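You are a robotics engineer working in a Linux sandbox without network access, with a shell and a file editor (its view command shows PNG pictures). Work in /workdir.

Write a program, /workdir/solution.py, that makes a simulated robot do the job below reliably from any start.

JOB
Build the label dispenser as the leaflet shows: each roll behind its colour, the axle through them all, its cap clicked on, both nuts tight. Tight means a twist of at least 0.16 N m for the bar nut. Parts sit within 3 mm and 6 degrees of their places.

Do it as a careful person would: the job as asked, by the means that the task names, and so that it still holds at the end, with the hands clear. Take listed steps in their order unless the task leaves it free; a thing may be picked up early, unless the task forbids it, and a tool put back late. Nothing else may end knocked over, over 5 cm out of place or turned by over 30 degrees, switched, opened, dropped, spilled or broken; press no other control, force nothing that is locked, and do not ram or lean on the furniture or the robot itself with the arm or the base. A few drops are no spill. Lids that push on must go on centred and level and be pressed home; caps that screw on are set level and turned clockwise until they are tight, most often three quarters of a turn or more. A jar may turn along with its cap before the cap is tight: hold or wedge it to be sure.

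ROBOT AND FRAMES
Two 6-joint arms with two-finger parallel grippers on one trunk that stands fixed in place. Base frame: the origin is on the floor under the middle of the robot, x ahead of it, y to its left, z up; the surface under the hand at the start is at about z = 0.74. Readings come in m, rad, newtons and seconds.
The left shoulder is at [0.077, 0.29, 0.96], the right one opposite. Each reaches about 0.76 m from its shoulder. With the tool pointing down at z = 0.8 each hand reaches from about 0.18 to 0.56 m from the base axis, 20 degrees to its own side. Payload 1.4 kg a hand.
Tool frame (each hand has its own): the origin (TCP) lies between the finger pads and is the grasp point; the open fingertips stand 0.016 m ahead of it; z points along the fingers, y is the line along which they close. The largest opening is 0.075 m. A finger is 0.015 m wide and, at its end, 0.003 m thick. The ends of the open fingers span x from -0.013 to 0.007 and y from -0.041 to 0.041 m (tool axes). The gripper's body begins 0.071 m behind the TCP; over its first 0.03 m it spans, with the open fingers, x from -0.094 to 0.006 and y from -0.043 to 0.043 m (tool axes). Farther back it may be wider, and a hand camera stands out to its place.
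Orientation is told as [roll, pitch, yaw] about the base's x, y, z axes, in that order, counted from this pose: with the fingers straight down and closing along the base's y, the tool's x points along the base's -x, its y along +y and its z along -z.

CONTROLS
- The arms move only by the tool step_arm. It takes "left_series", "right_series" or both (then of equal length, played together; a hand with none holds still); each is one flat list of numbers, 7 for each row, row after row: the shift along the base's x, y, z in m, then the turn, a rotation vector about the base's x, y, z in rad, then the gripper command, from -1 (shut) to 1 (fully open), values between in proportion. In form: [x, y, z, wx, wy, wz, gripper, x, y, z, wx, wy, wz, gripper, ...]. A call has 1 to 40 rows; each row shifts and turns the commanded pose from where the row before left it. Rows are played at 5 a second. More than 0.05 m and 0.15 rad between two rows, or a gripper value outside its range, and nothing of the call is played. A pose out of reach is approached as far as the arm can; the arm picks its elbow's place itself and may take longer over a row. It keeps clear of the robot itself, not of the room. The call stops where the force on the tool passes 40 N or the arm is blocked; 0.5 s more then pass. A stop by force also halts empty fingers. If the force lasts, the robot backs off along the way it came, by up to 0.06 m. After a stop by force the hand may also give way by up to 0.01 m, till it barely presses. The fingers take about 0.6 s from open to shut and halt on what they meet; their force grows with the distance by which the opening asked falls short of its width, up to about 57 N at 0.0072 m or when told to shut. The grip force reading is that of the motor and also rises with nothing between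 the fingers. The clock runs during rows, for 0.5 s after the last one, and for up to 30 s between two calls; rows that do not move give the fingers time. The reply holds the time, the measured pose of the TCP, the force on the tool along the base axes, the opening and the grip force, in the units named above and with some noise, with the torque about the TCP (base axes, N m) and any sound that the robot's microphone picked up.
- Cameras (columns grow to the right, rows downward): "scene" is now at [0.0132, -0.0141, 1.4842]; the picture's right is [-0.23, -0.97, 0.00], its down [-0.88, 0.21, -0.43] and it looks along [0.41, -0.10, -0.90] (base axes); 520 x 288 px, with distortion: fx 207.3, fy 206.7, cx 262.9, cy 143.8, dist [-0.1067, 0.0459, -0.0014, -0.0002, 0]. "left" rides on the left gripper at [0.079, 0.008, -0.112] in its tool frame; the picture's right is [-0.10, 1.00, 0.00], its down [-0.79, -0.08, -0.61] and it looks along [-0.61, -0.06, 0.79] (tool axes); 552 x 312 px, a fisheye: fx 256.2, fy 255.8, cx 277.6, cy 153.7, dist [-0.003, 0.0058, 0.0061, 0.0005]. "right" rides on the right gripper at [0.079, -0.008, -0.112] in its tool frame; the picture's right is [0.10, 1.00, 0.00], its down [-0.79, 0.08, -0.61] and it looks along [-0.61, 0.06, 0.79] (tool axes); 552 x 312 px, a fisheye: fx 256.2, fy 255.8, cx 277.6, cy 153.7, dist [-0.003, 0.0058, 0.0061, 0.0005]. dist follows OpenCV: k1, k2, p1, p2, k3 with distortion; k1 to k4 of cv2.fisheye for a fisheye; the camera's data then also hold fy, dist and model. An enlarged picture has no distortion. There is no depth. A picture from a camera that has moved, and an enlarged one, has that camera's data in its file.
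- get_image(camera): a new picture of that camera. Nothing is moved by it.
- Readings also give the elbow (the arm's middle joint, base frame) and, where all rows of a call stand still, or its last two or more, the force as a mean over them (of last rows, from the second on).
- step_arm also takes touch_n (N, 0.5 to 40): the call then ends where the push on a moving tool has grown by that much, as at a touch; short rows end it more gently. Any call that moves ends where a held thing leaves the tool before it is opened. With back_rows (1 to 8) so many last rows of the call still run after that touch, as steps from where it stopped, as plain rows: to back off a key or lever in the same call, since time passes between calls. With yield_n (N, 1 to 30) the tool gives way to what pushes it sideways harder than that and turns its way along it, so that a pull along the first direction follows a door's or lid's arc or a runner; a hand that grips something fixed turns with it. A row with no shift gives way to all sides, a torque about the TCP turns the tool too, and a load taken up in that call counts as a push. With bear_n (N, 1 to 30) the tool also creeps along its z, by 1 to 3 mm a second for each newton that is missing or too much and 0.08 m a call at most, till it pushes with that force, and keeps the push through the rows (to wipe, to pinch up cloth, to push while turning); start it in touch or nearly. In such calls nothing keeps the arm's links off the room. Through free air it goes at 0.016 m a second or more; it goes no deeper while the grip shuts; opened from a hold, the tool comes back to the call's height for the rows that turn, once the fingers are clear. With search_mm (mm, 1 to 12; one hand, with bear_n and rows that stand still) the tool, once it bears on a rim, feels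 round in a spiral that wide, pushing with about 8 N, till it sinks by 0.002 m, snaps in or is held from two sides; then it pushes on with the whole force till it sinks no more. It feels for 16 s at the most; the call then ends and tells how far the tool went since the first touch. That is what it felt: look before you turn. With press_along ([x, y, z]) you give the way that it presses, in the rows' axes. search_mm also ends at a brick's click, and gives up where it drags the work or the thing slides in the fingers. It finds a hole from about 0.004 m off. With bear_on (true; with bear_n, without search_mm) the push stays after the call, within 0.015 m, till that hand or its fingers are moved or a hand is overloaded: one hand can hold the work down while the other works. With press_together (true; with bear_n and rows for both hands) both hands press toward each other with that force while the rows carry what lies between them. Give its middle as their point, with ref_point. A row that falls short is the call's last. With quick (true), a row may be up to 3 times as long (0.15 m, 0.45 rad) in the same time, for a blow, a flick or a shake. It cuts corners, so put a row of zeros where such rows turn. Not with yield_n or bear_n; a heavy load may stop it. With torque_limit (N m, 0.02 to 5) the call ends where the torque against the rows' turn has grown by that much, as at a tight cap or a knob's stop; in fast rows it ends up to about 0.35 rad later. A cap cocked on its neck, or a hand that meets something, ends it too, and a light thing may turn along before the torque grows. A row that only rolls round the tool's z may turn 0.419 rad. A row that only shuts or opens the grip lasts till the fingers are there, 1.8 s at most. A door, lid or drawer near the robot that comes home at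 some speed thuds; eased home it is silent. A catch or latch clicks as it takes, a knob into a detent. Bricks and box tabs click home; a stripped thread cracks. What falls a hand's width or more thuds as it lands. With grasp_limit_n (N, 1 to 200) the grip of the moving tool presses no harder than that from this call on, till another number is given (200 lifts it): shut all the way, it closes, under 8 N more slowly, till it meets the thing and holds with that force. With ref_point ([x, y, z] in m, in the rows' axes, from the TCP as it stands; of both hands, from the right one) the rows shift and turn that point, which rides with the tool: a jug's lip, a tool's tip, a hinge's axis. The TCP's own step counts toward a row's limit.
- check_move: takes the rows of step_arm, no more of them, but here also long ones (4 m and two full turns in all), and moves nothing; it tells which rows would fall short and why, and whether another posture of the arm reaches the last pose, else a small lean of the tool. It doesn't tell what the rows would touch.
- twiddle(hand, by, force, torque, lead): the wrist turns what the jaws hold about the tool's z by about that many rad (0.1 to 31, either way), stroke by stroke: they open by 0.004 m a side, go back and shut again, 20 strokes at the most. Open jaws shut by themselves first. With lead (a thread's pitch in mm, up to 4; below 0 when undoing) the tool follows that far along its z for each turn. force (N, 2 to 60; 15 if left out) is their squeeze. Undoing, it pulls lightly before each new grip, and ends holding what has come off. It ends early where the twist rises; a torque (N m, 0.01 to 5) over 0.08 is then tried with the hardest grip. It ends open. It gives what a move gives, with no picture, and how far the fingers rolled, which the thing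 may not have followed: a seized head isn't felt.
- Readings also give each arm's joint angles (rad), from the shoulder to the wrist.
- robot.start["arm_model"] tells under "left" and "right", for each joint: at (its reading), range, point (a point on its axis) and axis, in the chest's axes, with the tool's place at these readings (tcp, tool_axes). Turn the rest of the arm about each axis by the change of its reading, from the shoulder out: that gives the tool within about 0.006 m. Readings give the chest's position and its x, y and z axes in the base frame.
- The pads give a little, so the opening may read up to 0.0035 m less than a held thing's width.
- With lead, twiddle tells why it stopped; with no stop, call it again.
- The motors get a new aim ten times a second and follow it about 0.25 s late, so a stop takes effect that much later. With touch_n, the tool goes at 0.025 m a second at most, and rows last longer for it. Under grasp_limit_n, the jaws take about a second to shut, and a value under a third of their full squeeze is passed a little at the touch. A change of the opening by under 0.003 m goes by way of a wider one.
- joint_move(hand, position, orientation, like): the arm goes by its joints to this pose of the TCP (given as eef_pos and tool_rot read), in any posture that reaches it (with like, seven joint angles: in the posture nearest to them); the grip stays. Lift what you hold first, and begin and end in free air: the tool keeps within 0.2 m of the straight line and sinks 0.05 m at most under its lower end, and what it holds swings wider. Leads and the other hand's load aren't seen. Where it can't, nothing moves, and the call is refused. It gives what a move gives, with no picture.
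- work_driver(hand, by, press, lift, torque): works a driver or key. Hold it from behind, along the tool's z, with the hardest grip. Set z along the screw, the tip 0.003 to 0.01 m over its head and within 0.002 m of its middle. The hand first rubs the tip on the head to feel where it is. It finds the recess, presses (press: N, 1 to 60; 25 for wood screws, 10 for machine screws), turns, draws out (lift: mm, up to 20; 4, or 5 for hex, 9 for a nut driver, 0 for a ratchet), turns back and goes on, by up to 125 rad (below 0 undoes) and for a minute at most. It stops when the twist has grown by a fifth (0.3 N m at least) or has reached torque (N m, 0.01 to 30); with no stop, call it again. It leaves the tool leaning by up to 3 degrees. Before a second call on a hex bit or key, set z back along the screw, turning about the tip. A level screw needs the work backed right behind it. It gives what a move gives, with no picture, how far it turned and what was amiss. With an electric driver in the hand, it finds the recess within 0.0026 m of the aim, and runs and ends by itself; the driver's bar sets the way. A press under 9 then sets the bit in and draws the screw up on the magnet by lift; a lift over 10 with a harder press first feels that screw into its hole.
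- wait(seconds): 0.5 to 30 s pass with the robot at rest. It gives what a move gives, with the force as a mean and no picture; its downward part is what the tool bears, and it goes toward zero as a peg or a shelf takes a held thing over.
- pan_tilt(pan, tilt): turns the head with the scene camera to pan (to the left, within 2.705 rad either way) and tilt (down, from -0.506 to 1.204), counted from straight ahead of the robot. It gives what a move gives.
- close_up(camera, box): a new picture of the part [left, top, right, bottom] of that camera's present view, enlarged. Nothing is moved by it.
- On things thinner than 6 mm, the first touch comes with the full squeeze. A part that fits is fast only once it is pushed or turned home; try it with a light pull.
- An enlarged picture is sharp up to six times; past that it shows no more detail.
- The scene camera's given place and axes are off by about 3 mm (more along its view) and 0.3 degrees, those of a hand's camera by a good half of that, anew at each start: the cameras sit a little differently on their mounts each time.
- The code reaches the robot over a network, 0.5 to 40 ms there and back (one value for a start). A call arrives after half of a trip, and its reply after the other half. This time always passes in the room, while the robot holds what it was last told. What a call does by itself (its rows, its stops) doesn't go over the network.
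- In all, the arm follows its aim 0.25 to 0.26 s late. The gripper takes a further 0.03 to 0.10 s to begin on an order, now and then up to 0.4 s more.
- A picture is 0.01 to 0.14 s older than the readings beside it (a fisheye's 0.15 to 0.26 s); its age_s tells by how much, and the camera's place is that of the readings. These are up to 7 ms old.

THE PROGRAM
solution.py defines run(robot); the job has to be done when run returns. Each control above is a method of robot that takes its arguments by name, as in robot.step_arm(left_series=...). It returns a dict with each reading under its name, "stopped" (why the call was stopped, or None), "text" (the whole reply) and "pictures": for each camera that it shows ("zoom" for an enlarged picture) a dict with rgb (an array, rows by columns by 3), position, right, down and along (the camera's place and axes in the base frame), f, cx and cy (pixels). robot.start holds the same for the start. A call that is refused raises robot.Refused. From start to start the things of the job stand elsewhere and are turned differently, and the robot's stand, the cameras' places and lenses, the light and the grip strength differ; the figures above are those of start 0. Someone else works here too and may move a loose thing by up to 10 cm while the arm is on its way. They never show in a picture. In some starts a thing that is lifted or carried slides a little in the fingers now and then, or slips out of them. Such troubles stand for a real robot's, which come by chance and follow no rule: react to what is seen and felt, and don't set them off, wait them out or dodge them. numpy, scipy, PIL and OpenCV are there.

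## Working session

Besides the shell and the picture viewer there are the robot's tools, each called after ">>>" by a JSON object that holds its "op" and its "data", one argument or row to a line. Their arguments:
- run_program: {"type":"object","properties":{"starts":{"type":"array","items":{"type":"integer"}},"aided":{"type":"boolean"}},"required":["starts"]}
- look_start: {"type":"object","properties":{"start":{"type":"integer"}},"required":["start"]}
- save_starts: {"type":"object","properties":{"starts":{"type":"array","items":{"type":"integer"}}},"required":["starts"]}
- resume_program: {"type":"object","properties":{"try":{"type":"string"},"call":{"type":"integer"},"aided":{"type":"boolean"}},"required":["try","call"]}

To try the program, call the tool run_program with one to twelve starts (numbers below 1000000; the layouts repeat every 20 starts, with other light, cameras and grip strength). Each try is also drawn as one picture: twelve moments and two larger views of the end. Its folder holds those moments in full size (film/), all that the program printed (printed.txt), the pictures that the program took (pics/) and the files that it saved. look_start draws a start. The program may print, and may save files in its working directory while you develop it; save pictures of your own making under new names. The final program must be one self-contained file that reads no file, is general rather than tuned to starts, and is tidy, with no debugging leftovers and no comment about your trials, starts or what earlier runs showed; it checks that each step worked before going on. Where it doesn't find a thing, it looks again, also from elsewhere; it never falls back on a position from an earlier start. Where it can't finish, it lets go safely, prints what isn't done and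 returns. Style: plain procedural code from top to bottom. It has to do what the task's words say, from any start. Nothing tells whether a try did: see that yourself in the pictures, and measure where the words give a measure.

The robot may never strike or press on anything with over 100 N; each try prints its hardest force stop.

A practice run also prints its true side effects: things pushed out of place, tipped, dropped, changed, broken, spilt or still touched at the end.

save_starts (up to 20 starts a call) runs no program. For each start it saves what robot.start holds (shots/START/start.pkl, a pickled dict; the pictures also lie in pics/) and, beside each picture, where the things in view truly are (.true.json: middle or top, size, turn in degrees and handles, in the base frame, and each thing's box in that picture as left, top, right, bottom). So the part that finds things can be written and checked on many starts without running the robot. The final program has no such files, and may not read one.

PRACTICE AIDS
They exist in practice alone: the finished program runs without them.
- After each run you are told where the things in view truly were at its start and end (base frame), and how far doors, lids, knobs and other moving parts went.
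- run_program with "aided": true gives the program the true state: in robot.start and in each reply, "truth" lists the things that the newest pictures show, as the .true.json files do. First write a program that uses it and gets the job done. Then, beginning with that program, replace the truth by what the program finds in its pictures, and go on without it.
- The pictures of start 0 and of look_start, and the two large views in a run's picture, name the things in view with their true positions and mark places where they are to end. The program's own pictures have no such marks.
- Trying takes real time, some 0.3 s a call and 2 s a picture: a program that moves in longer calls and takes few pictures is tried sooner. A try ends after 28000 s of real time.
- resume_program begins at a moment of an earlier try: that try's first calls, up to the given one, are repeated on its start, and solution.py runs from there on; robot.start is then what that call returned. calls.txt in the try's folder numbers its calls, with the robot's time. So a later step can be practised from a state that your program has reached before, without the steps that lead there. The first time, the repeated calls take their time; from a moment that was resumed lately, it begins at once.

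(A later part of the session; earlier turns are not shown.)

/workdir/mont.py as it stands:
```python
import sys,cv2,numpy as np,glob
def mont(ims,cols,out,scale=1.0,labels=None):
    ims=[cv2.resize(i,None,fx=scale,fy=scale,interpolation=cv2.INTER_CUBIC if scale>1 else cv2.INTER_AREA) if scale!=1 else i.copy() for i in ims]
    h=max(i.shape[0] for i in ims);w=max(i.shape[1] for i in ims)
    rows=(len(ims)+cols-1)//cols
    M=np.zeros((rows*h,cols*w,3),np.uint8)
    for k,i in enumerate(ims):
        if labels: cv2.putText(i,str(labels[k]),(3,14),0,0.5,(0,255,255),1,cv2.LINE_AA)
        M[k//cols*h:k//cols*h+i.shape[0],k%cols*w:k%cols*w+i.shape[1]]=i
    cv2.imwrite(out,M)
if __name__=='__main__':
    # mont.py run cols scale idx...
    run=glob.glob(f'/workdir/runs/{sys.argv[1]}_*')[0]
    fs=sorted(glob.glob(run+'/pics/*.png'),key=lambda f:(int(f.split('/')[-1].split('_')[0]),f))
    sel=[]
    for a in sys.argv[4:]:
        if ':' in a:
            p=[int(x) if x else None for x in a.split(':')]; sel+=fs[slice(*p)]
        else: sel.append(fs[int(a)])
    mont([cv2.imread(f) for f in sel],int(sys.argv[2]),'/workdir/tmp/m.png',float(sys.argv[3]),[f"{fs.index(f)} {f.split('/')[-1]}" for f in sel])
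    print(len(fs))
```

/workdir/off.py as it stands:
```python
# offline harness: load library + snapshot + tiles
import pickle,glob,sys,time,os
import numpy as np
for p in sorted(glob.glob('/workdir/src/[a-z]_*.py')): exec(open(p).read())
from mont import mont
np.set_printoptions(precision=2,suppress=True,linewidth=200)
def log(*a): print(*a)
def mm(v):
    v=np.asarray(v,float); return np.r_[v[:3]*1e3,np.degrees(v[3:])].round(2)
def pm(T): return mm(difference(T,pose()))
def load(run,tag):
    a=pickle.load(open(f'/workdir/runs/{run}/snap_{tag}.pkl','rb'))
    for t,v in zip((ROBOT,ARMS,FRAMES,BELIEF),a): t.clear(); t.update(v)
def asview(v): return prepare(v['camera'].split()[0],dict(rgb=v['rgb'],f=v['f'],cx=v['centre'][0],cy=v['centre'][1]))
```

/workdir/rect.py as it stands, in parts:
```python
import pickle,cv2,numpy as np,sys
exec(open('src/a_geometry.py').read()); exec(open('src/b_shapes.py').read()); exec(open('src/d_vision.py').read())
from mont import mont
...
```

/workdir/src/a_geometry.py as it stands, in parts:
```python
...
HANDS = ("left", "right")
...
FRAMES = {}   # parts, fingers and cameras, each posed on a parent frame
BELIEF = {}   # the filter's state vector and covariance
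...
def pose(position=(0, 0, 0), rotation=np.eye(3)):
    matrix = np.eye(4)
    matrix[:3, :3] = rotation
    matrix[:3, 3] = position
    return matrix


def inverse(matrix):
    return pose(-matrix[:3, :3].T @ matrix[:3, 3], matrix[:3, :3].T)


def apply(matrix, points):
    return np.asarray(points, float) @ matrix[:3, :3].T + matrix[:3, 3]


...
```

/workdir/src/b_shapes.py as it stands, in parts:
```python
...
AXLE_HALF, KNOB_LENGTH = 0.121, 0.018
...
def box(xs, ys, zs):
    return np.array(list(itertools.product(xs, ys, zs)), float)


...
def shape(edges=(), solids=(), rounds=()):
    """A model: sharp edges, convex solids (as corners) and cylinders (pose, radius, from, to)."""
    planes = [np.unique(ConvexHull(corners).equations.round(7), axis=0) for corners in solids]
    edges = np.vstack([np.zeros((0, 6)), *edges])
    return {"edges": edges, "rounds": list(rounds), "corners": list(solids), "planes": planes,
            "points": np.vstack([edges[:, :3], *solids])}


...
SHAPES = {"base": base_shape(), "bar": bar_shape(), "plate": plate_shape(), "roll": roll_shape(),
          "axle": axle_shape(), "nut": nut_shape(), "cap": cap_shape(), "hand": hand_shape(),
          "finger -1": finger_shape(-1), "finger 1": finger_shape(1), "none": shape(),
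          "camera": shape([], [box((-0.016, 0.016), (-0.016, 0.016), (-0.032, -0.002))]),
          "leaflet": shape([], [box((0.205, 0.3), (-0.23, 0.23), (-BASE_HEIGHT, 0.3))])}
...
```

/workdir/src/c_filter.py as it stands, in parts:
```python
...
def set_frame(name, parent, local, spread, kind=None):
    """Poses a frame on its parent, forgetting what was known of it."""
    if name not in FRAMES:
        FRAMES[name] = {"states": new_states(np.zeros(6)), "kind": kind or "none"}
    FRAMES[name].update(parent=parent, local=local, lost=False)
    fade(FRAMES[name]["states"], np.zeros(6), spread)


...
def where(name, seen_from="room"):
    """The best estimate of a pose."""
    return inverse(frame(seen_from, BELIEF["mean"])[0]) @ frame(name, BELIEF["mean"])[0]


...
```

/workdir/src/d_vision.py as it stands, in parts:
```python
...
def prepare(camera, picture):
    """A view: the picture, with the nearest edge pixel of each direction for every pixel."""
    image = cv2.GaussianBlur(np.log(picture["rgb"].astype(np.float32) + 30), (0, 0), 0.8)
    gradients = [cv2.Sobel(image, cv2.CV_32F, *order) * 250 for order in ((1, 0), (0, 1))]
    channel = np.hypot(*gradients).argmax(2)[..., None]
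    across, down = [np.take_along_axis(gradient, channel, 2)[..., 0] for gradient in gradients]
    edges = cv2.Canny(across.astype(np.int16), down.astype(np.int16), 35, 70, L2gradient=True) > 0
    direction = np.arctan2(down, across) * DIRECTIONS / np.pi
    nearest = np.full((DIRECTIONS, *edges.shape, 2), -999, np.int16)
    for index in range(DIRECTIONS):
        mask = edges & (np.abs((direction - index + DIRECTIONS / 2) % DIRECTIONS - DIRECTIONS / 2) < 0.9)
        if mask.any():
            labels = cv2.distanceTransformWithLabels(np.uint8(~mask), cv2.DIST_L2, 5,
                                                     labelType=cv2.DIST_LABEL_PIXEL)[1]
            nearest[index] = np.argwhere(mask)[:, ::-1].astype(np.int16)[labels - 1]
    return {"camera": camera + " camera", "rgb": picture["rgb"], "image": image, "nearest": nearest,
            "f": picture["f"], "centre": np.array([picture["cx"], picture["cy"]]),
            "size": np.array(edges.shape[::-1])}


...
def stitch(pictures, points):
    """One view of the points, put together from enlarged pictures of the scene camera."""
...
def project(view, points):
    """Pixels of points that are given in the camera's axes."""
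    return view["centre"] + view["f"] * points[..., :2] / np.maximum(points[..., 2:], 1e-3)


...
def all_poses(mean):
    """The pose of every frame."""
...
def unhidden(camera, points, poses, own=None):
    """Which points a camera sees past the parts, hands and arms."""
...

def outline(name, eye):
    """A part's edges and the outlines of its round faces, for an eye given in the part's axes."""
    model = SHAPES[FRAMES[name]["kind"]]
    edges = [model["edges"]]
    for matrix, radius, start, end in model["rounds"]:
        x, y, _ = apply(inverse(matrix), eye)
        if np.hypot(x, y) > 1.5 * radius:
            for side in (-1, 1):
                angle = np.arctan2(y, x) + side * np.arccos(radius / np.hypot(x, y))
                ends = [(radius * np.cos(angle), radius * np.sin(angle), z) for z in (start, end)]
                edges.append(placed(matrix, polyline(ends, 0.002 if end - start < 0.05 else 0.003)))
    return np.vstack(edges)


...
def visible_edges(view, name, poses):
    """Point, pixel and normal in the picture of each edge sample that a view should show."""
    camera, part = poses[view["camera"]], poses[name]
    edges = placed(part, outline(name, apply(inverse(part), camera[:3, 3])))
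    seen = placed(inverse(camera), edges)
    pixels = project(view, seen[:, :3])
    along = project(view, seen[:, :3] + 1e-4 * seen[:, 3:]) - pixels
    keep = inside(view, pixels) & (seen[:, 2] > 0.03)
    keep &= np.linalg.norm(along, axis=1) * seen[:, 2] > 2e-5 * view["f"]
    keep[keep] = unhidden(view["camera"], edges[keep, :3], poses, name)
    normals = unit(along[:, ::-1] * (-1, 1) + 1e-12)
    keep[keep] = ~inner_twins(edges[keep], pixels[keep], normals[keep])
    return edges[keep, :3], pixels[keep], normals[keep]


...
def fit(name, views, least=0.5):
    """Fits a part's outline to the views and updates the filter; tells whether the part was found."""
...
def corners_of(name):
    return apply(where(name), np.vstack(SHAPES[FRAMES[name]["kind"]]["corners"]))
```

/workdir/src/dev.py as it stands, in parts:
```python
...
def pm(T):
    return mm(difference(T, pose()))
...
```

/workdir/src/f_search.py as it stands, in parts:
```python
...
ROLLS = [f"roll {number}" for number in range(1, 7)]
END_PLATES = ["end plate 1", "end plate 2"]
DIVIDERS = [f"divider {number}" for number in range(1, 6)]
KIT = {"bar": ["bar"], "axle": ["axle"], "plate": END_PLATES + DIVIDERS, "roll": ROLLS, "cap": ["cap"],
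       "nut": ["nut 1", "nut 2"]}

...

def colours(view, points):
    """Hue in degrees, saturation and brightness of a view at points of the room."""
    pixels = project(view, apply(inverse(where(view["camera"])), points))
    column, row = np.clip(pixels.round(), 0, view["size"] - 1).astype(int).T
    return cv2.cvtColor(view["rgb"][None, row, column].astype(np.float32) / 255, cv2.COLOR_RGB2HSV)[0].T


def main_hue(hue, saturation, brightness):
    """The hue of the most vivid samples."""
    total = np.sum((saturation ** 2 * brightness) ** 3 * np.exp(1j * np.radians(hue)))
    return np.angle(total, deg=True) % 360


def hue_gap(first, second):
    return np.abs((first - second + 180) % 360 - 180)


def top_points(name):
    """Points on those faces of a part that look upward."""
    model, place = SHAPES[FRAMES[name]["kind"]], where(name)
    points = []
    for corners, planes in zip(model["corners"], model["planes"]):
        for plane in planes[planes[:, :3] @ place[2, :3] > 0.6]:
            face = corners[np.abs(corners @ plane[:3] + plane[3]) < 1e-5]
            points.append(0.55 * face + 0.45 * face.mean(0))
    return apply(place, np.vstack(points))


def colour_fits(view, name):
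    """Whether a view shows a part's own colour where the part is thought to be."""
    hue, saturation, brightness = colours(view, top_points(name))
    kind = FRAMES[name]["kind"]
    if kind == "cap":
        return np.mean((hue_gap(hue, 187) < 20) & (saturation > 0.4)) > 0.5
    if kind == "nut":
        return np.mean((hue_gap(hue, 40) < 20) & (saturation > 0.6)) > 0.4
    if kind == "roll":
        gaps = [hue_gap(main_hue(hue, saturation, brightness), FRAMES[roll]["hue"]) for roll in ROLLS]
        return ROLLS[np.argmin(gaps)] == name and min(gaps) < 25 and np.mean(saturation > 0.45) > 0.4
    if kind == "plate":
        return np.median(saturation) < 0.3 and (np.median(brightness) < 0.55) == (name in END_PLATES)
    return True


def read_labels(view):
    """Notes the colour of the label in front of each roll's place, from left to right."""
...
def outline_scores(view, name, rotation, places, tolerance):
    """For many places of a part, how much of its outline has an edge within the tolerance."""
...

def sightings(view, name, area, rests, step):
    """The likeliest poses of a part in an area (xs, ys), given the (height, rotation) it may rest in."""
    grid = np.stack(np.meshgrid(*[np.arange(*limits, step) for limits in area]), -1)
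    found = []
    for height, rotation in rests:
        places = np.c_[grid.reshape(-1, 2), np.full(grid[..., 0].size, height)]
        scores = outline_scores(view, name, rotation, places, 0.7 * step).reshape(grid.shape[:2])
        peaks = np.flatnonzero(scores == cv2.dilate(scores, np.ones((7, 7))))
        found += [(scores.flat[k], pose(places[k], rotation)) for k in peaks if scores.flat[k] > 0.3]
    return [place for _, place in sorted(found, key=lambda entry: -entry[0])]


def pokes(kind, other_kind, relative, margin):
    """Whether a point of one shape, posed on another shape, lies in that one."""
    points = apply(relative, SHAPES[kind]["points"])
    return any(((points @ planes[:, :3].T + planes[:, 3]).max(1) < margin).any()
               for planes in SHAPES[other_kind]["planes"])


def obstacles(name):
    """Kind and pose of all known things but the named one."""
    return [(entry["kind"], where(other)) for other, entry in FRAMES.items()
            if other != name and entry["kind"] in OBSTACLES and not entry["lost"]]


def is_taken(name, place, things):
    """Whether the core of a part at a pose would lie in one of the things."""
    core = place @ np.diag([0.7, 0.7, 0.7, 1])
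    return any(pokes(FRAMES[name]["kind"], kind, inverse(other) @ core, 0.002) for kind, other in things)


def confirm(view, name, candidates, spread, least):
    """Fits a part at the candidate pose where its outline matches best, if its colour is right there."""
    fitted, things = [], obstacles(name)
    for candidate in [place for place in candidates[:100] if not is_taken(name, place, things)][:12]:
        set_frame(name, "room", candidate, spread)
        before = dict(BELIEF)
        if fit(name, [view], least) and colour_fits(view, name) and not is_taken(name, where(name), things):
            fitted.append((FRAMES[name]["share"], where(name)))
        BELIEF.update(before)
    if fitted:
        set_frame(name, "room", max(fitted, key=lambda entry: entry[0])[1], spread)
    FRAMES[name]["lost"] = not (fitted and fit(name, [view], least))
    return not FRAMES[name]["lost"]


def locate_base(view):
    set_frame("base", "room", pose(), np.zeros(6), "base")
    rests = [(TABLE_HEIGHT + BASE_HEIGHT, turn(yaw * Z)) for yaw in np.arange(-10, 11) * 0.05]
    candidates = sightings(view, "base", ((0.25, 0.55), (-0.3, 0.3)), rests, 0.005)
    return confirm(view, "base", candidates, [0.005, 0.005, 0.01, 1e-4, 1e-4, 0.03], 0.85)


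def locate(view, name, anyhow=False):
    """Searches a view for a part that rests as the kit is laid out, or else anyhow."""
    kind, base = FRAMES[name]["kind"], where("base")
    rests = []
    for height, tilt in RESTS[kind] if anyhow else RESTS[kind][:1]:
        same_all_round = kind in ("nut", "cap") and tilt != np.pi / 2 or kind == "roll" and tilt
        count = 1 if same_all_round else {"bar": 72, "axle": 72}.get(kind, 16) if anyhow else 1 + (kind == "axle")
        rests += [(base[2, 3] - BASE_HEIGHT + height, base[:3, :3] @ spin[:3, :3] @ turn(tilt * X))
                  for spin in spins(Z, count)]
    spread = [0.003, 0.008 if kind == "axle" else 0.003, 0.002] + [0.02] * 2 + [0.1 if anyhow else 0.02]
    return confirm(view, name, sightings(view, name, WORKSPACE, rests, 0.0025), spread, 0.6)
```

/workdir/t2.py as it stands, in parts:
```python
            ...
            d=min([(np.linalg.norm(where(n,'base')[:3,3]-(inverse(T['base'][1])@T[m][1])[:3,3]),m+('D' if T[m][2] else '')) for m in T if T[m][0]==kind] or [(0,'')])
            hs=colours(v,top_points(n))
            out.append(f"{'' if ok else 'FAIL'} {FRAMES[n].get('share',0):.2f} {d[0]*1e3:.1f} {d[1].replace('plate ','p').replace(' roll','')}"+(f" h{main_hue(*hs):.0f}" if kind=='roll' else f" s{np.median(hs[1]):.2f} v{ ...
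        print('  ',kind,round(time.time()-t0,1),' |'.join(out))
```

View /workdir/tmp/m.png

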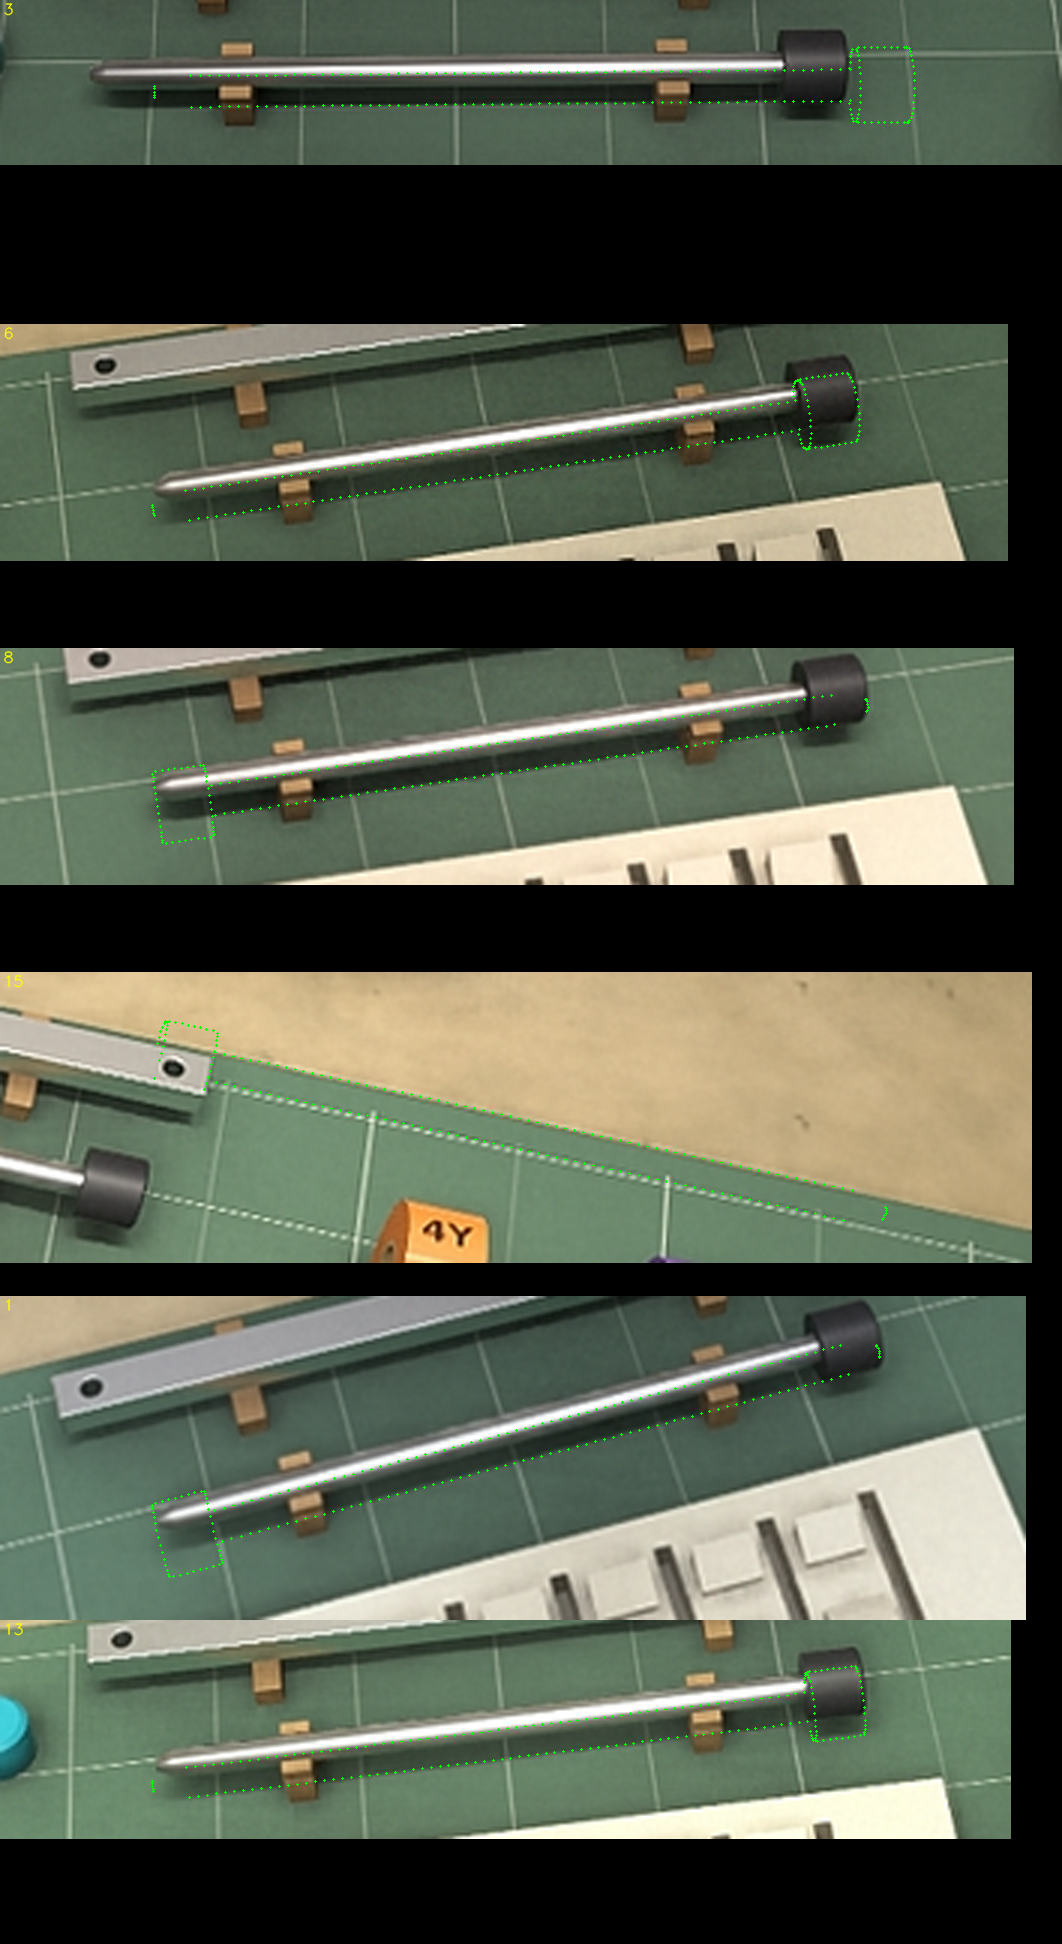

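```bash
cd /workdir && python - <<'EOF'
p='src/d_vision.py'; s=open(p).read()
s=s.replace('''def outline(name, eye):
    """A part's edges and the outlines of its round faces, for an eye given in the part's axes."""''','''def outline(name, eye, focus):
    """A part's edges and, for an eye in the part's axes, the outlines of round faces that show wide enough."""''')
s=s.replace("if np.hypot(x, y) > 1.5 * radius:","if 1.5 < np.hypot(x, y) / radius < focus / 6:")
s=s.replace("outline(name, apply(inverse(part), camera[:3, 3]))",'outline(name, apply(inverse(part), camera[:3, 3]), view["f"])')
open(p,'w').write(s)
p='src/f_search.py'; s=open(p).read()
s=s.replace('''    return True


def read_labels''','''    if kind == "axle":
        knob = colours(view, apply(where(name), box((-0.005, 0.005), (-0.116, -0.108), (-0.005, 0.005))))
        shaft = colours(view, apply(where(name), np.linspace(-0.1 * Y, 0.1 * Y, 30)))
        return np.median(knob[2]) < 0.4 and np.median(knob[1]) < 0.25 and np.mean(shaft[1] < 0.2) > 0.7
    return True


def read_labels''')
s=s.replace('''KIT = {"bar": ["bar"], "axle": ["axle"], "plate": END_PLATES + DIVIDERS, "roll": ROLLS, "cap": ["cap"],
       "nut": ["nut 1", "nut 2"]}''','''KIT = {"bar": ["bar"], "roll": ROLLS, "cap": ["cap"], "nut": ["nut 1", "nut 2"],
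       "plate": DIVIDERS + END_PLATES, "axle": ["axle"]}''')
s=s.replace('''    spread = [0.003, 0.008 if kind == "axle" else 0.003, 0.002] + [0.02] * 2 + [0.1 if anyhow else 0.02]
''','''    spread = [0.003, 0.003, 0.002, 0.01, 0.01, 0.08 if anyhow else 0.01]
''')
open(p,'w').write(s)
EOF
python t2.py 2>&1 | cut -c1-260 | grep -v "roll\|cap\|labels"
```

```text
3 [1636  527] base True 1.0 [-2.    0.82  0.16  0.   -0.    0.07] 2.9
   bar 1.5  0.97 2.1 bar
   nut 2.2  0.97 0.0  [108.27 326.49 -22.08] | 0.94 0.0  [116.05 274.41 -21.94]
   plate 8.5  0.82 1.0 p3 s0.07 v0.87 | 0.86 1.5 p1 s0.07 v0.91 | 0.78 0.1 p4 s0.07 v0.85 | 0.77 0.6 p7 s0.08 v0.82 | 0.75 0.4 p6 s0.08 v0.82 | 0.77 0.2 p2D s0.05 v0.20 | 0.77 0.1 p5D s0.04 v0.19
   axle 1.7  0.71 29.0 axle
6 [1662  740] base True 0.98 [-3.46 -2.76  2.47 -0.   -0.   -0.45] 3.1
   bar 1.4  0.98 1.3 bar
   nut 2.0  0.95 0.0  [ 83.34 415.09 -21.8 ] | 0.95 0.0  [100.57 300.24 -22.23]
   plate 8.4  0.90 2.1 p1 s0.09 v0.99 | 0.90 1.4 p3 s0.09 v0.97 | 0.82 1.4 p4 s0.09 v0.97 | 0.78 0.9 p6 s0.11 v0.95 | 0.73 0.1 p7 s0.13 v0.92 | 0.90 0.9 p2D s0.14 v0.26 | 0.76 0.7 p5D s0.12 v0.25
   axle 1.4 FAIL 0.67 182.3 axle
8 [1649  722] base True 0.99 [-4.81  3.88 -4.65  0.    0.   -0.23] 3.0
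   bar 1.4  0.99 1.4 bar
   nut 2.0  0.98 0.0  [217.85 458.14 -22.22] | 0.94 0.0  [ 94.17 333.01 -22.42]
   plate 8.6  0.88 1.1 p4 s0.05 v1.00 | 0.84 0.4 p3 s0.05 v1.00 | 0.81 3.1 p1 s0.05 v1.00 | 0.77 1.9 p6 s0.06 v1.00 | 0.78 0.9 p7 s0.08 v0.99 | 0.80 0.5 p2D s0.10 v0.29 | 0.74 1.2 p5D s0.11 v0.29
   axle 1.6  0.86 3.3 axle
15 [1643  849] base True 0.99 [-4.54 -0.57  0.16 -0.   -0.   -0.13] 2.8
   bar 1.3  0.99 2.3 bar
   nut 2.0  0.97 0.0  [103.92 346.2  -21.97] | 0.95 0.0  [ 99.81 299.98 -21.8 ]
   plate 7.8  0.80 1.8 p1 s0.01 v1.00 | 0.79 0.8 p3 s0.04 v0.99 | 0.77 0.5 p6 s0.02 v1.00 | 0.81 0.7 p7 s0.03 v1.00 | 0.75 0.7 p4 s0.03 v0.99 | 0.78 0.2 p5D s0.06 v0.28 | 0.77 0.1 p2D s0.09 v0.28
   axle 1.5  0.66 3.2 axle
1 [1700  903] base True 1.0 [-0.43  0.65 -5.09  0.   -0.    0.24] 2.7
   bar 1.3  0.98 1.2 bar
   nut 1.7  1.00 0.0  [116.03 335.17 -21.84] | 0.64 0.0  [110.57 437.37 -22.63]
   plate 7.3  0.87 0.7 p1 s0.02 v0.98 | 0.83 1.6 p3 s0.02 v0.97 | 0.80 1.1 p4 s0.02 v0.97 | 0.79 1.2 p7 s0.02 v0.97 | 0.77 0.8 p6 s0.01 v0.97 | 0.94 322.9 p7 s0.07 v0.14 | 0.89 1.9 p2D s0.04 v0.29
   axle 1.4  0.84 1.9 axle
13 [1743  711] base True 0.98 [ 1.31  4.43  0.7   0.   -0.    0.43] 2.4
   bar 1.2  0.98 1.6 bar
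   nut 1.8  0.98 0.0  [114.45 427.2  -22.42] | 0.93 0.0  [100.07 300.05 -22.04]
   plate 7.5  0.88 0.9 p1 s0.00 v1.00 | 0.82 0.4 p3 s0.00 v1.00 | 0.78 0.2 p4 s0.05 v0.99 | 0.78 0.5 p7 s0.09 v0.95 | 0.76 0.2 p6 s0.08 v0.96 | 0.77 0.7 p2D s0.10 v0.33 | 0.71 0.6 p5D s0.07 v0.25
   axle 1.5  0.68 3.8 axle
```

```bash
cd /workdir && python - <<'EOF'
p='src/f_search.py'; s=open(p).read()
old=s[s.index('def colours('):s.index('def main_hue')]
s=s.replace(old,'''def colours(view, points):
    """Hue in degrees, saturation and brightness of a view at points of the room."""
    pixels = project(view, apply(inverse(where(view["camera"])), points))
    column, row = np.moveaxis(np.clip(pixels.round(), 0, view["size"] - 1).astype(int), -1, 0)
    return np.moveaxis(view["hsv"][row, column], -1, 0)


''')
old=s[s.index('def top_points'):s.index('def read_labels')]
s=s.replace(old,'''def upper_points(kind, rotation):
    """Some points on those faces of a shape that look upward when it is turned this way."""
    points = []
    for corners, planes in zip(SHAPES[kind]["corners"], SHAPES[kind]["planes"]):
        for plane in planes[planes[:, :3] @ rotation[2] > 0.6]:
            face = corners[np.abs(corners @ plane[:3] + plane[3]) < 1e-5]
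            points += [share * face + (1 - share) * face.mean(0) for share in (0.45, 0.75)]
    return np.random.default_rng(0).permutation(np.vstack(points))[:40]


def colour_scores(view, name, rotation, places):
    """For many places of a part, how much of its upper side has the part's own colour in a view."""
    kind = FRAMES[name]["kind"]
    points = upper_points(kind, rotation)
    hue, saturation, brightness = colours(view, places[:, None] + points @ rotation.T)
    if kind == "cap":
        right = (hue_gap(hue, 187) < 20) & (saturation > 0.4)
    elif kind == "nut":
        right = (hue_gap(hue, 40) < 20) & (saturation > 0.6)
    elif kind == "roll":
        gaps = hue_gap(np.arange(361)[:, None], np.array([FRAMES[roll]["hue"] for roll in ROLLS]))
        own = (gaps.argmin(1) == ROLLS.index(name)) & (gaps.min(1) < 25)
        right = own[hue.astype(int)] & (saturation > 0.45)
    elif kind == "axle":
        right = (saturation < 0.22) & ((brightness < 0.36) == (points[:, 1] < KNOB_LENGTH - AXLE_HALF))
    elif kind == "plate":
        right = (saturation < 0.22) & ((brightness < 0.5) == (name in END_PLATES))
    else:
        right = saturation < 0.33
    return right.mean(1)


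''')
old=s[s.index('def sightings'):s.index('def pokes')]
s=s.replace(old,'''def sightings(view, name, area, rests, step):
    """The likeliest poses of a part in an area (xs, ys), given the (height, rotation) it may rest in."""
    grid = np.stack(np.meshgrid(*[np.arange(*limits, step) for limits in area]), -1)
    clear = unhidden(view["camera"], np.c_[grid.reshape(-1, 2), np.full(grid[..., 0].size, rests[0][0])],
                     {other: place for other, place in all_poses(BELIEF["mean"]).items()
                      if other.startswith((*HANDS, "scene"))})
    found = []
    for height, rotation in rests:
        places = np.c_[grid.reshape(-1, 2), np.full(grid[..., 0].size, height)]
        scores = colour_scores(view, name, rotation, places) * clear
        likely = scores > 0.35
        if likely.any():
            scores[likely] += outline_scores(view, name, rotation, places[likely], 0.7 * step)
            peaks = scores == cv2.dilate(scores.reshape(grid.shape[:2]), np.ones((7, 7))).ravel()
            found += [(scores[k], pose(places[k], rotation)) for k in np.flatnonzero(peaks & (scores > 0.85))]
    return [place for _, place in sorted(found, key=lambda entry: -entry[0])]


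''')
old=s[s.index('def confirm'):s.index('def locate_base')]
s=s.replace(old,'''def confirm(view, name, candidates, spread, least):
    """Fits a part at the candidate pose where its outline and its colour match best."""
    fitted, things = [], obstacles(name)
    for candidate in [place for place in candidates[:100] if not is_taken(name, place, things)][:10]:
        set_frame(name, "room", candidate, spread)
        before = dict(BELIEF)
        if fit(name, [view], least) and not is_taken(name, where(name), things):
            colour = colour_scores(view, name, where(name)[:3, :3], where(name)[None, :3, 3])[0]
            fitted.append(((colour > 0.45) * (colour + FRAMES[name]["share"]), where(name)))
        BELIEF.update(before)
    score, best = max(fitted, key=lambda entry: entry[0], default=(0, pose()))
    set_frame(name, "room", best, spread)
    FRAMES[name]["lost"] = not (score and fit(name, [view], least))
    return not FRAMES[name]["lost"]


''')
s=s.replace("spread, 0.6)","spread, 0.5)")
open(p,'w').write(s)
p='src/d_vision.py'; s=open(p).read()
s=s.replace('''    return {"camera": camera + " camera", "rgb": picture["rgb"], "image": image, "nearest": nearest,
''','''    hsv = cv2.cvtColor(picture["rgb"].astype(np.float32) / 255, cv2.COLOR_RGB2HSV)
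    return {"camera": camera + " camera", "rgb": picture["rgb"], "hsv": hsv, "image": image, "nearest": nearest,
''')
open(p,'w').write(s)
s=open('t2.py').read()
s=s.replace("hs=colours(v,top_points(n))","cs=colour_scores(v,n,where(n)[:3,:3],where(n)[None,:3,3])[0]")
a=s.index('+(f" h{main'); b=s.index("\n",a)
s=s[:a]+'+f" c{cs:.2f}"+(f" {pm(where(n,\'base\'))[:3]}" if kind==\'nut\' else \'\'))'+s[b:]
open('t2.py','w').write(s)
EOF
python t2.py 2>&1 | cut -c1-260 | grep -v "labels"
```

```text
3 [1636  527] base True 1.0 [-0.87  0.85  0.05  0.   -0.    0.07] 3.1
   bar 1.6  0.97 1.8 bar c1.00
   roll 4.8  0.89 1.2 red c0.90 | 0.98 0.3 orange c0.97 | 0.94 0.8 yellow c1.00 | 0.94 0.1 green c0.75 | 0.88 1.0 blue c0.82 | 0.91 0.8 purple c0.72
   cap 0.9  0.93 2.7 cap c1.00
   nut 1.6  0.94 0.0  c0.82 [115.94 274.43 -21.65] | 0.97 0.0  c0.78 [108.14 326.48 -21.76]
   plate 7.7  0.82 0.4 p3 c1.00 | 0.78 0.3 p4 c1.00 | 0.77 0.5 p7 c1.00 | 0.75 0.3 p6 c1.00 | 0.86 1.2 p1 c0.97 | 0.77 0.7 p5D c0.95 | 0.77 0.3 p2D c0.93
   axle 2.1  0.67 317.5 axle c0.95
6 [1662  740] base True 0.98 [-4.6  -2.74  2.58  0.   -0.   -0.45] 3.1
   bar 1.5  0.98 1.5 bar c1.00
   roll 5.0  0.94 1.2 red c0.88 | 0.98 0.2 orange c0.97 | 0.95 0.2 yellow c0.97 | 0.85 1.3 green c0.68 | 0.92 1.3 blue c0.88 | 0.91 2.1 purple c0.62
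   cap 0.9  0.96 2.6 cap c0.97
   nut 2.2  0.95 0.0  c0.80 [ 83.3  415.11 -21.76] | 0.95 0.0  c0.72 [100.45 300.22 -22.09]
   plate 8.7  0.88 1.7 p1 c1.00 | 0.90 1.1 p3 c1.00 | 0.82 1.0 p4 c1.00 | 0.79 0.2 p6 c0.97 | 0.73 0.6 p7 c0.95 | 0.90 1.1 p2D c0.90 | 0.76 0.3 p5D c0.90
   axle 1.7  0.78 3.2 axle c0.95
8 [1649  722] base True 0.99 [-4.81  3.88 -4.65  0.    0.   -0.23] 3.6
   bar 1.8  0.99 1.5 bar c1.00
   roll 5.5  0.88 1.3 red c0.93 | 0.93 0.5 orange c1.00 | 0.94 0.7 yellow c1.00 | 0.86 0.7 green c0.70 | 0.90 2.0 blue c0.85 | 0.90 2.3 purple c0.65
   cap 0.7  0.95 2.3 cap c0.97
   nut 1.8  0.94 0.0  c0.78 [ 93.68 332.69 -21.74] | 0.98 0.0  c0.62 [217.91 458.08 -22.43]
   plate 9.4  0.89 0.9 p4 c1.00 | 0.84 0.4 p3 c1.00 | 0.77 0.8 p7 c1.00 | 0.77 1.1 p6 c1.00 | 0.83 3.4 p1 c0.88 | 0.74 1.0 p5D c0.90 | 0.83 0.7 p2D c0.75
   axle 2.3  0.86 3.5 axle c0.90
15 [1643  849] base True 0.99 [-4.54 -0.57  0.16 -0.   -0.   -0.13] 4.2
   bar 1.8  0.99 2.3 bar c1.00
   roll 5.6  0.91 2.1 red c0.82 | 0.99 0.4 orange c0.93 | 0.99 0.3 yellow c0.97 | 0.92 1.6 green c0.72 | 0.91 1.2 blue c0.85 | 0.91 1.0 purple c0.62
   cap 0.8  0.96 2.3 cap c0.90
   nut 2.1  0.96 0.0  c0.55 [103.52 345.93 -21.46] | 0.96 0.0  c0.57 [ 99.89 300.04 -21.93]
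   plate 10.3  0.79 0.7 p3 c1.00 | 0.77 0.5 p7 c1.00 | 0.77 0.5 p6 c1.00 | 0.76 0.7 p1 c1.00 | 0.75 0.6 p4 c1.00 | 0.78 0.6 p5D c0.97 | 0.76 1.0 p2D c0.93
   axle 1.9  0.68 3.4 axle c0.82
1 [1700  903] base True 1.0 [-0.43  0.65 -5.09  0.   -0.    0.24] 3.8
   bar 2.1  0.98 1.1 bar c1.00
   roll 5.7  0.90 1.2 red c0.82 | 0.91 0.6 orange c1.00 | 0.93 1.4 yellow c1.00 | 0.86 0.3 green c0.78 | 0.82 0.2 blue c0.88 | 0.88 0.6 purple c0.70
   cap 1.1  0.89 2.5 cap c1.00
   nut 1.8  1.00 0.0  c0.60 [116.01 335.2  -21.76] | 0.63 0.0  c0.55 [110.22 437.15 -22.05]
   plate 10.5  0.87 1.0 p1 c1.00 | 0.83 2.1 p3 c0.97 | 0.80 1.0 p4 c1.00 | 0.76 0.8 p6 c1.00 | 0.78 0.8 p7 c1.00 | 0.77 0.3 p5D c0.97 | 0.89 1.9 p2D c0.80
   axle 1.9  0.84 2.0 axle c1.00
13 [1743  711] base True 0.98 [ 1.32  4.44  0.69  0.   -0.    0.43] 4.1
   bar 1.8  0.98 1.6 bar c1.00
   roll 5.9  0.89 0.9 red c0.82 | 0.99 0.6 orange c0.95 | 0.96 0.1 yellow c1.00 | 0.88 1.9 green c0.72 | 0.91 1.4 blue c0.85 | 0.90 0.7 purple c0.68
   cap 0.9  0.95 2.6 cap c0.93
   nut 2.4  0.98 0.0  c0.80 [114.37 427.32 -22.24] | 0.93 0.0  c0.70 [100.02 300.13 -21.94]
   plate 10.6  0.89 0.9 p1 c1.00 | 0.82 0.5 p3 c1.00 | 0.78 0.7 p4 c1.00 | 0.76 0.3 p6 c1.00 | 0.80 0.1 p7 c0.97 | 0.77 0.3 p2D c0.90 | 0.71 0.5 p5D c0.95
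   axle 1.9  0.68 3.9 axle c0.85
```

```bash
cd /workdir && cat > t10.py <<'EOF'
exec(open('off.py').read())
ims=[]
for s in (3,):
    load(f'010_start{s}','parked'); k=pickle.load(open(f'runs/010_start{s}/keep.pkl','rb'))
    for e in FRAMES.values(): e['lost']=False
    T={n:(FRAMES[n]['kind'],where(n),FRAMES[n].get('dark')) for n in FRAMES if FRAMES[n]['kind'] in('base','bar','axle','plate','roll','cap')}
    for n in T: del FRAMES[n]
    v=stitch([dict(rgb=t['rgb'],f=t['f'],cx=t['centre'][0],cy=t['centre'][1]) for t in k['tiles']],box(*WORKSPACE,(0.74,0.82)))
    locate_base(v)
    set_frame('leaflet','base',pose(),np.zeros(6),'leaflet')
    for kind,names in KIT.items():
        for n in names: set_frame(n,'room',pose(),np.zeros(6),kind); FRAMES[n]['lost']=True
    read_labels(v)
    for names in KIT.values():
        for n in names: locate(v,n)
    print(s,pm(where('axle','base')),pm(inverse(T['base'][1])@T['axle'][1]))
    im=np.ascontiguousarray(v['rgb'][...,::-1])
    for u,w in project(v,apply(inverse(where('scene camera')),corners_of('axle'))): cv2.circle(im,(int(u),int(w)),1,(0,255,0),-1)
    ims.append(im)
mont(ims,1,'tmp/m.png',1.0,['3'])
EOF
python t10.py
```

```text
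3 [ -93.87 -266.28   -4.8     0.56    0.      0.24] [85. -4. -3.  0.  0.  0.]
```

View /workdir/tmp/m.png

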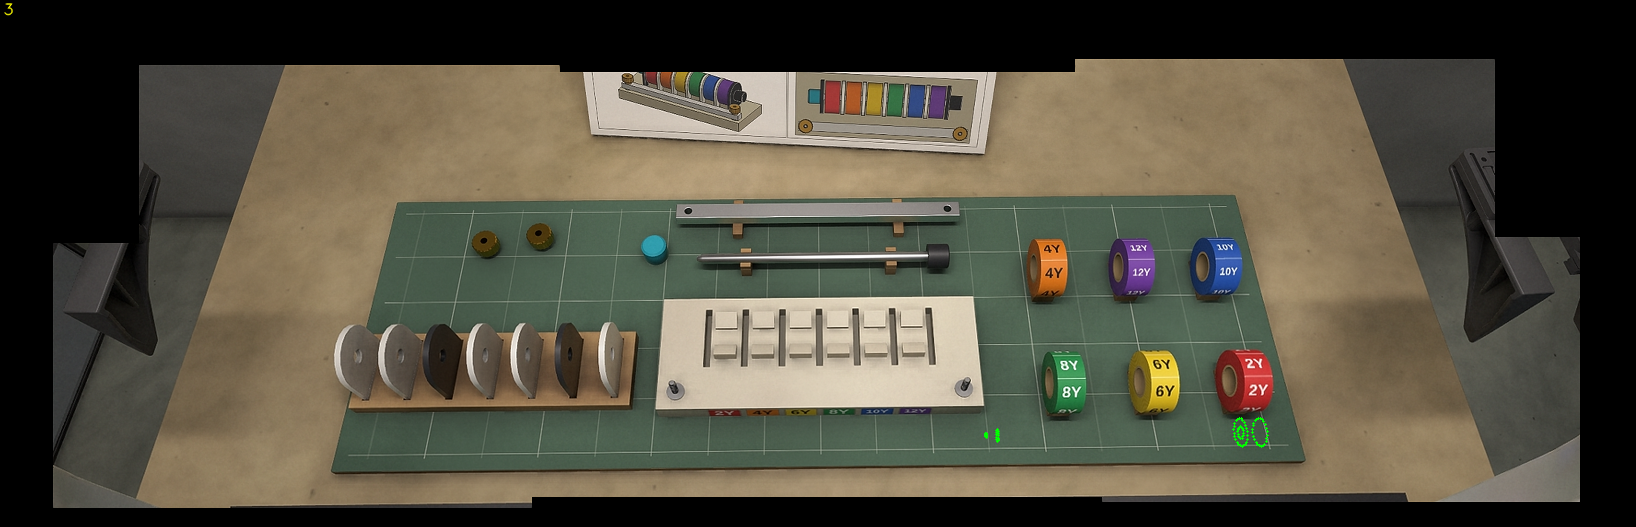

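```bash
cd /workdir && ls && wc -l src/*.py && cat build.py
```

```text
ba1.py
ba2.py
ba3.py
build.py
dims.py
dims2.py
exp1.py
exp10.py
exp11.py
exp12.py
exp2.py
exp3.py
exp4.py
exp5.py
exp6.py
exp7.py
exp8.py
exp9.py
explib.py
fing.py
fm.py
geo0.py
kv.py
mont.py
off.py
pics
rect.py
runs
shots
solution.py
src
src_bak1
start0
t1.py
t10.py
t2.py
t3.py
t4.py
t5.py
t6.py
t7.py
t8.py
t9.py
tmp
  100 src/a_geometry.py
  156 src/b_shapes.py
  181 src/c_filter.py
  286 src/d_vision.py
  118 src/dev.py
   89 src/e_motion.py
  167 src/f_search.py
  121 src/g_planning.py
  181 src/h_handling.py
  171 src/j_assembly.py
 1570 total
import sys,glob
# build.py [exp.py] [--final]
parts=sorted(glob.glob('/workdir/src/[a-z]_*.py'))
s=''.join(open(p).read() for p in parts)
if '--final' not in sys.argv:
    s+='\n\n'+open('/workdir/src/dev.py').read()
    for a in sys.argv[1:]: s+=open(a).read()
else: s=s.rstrip()+'\n'
compile(s,'solution.py','exec')
open('/workdir/solution.py','w').write(s)
```

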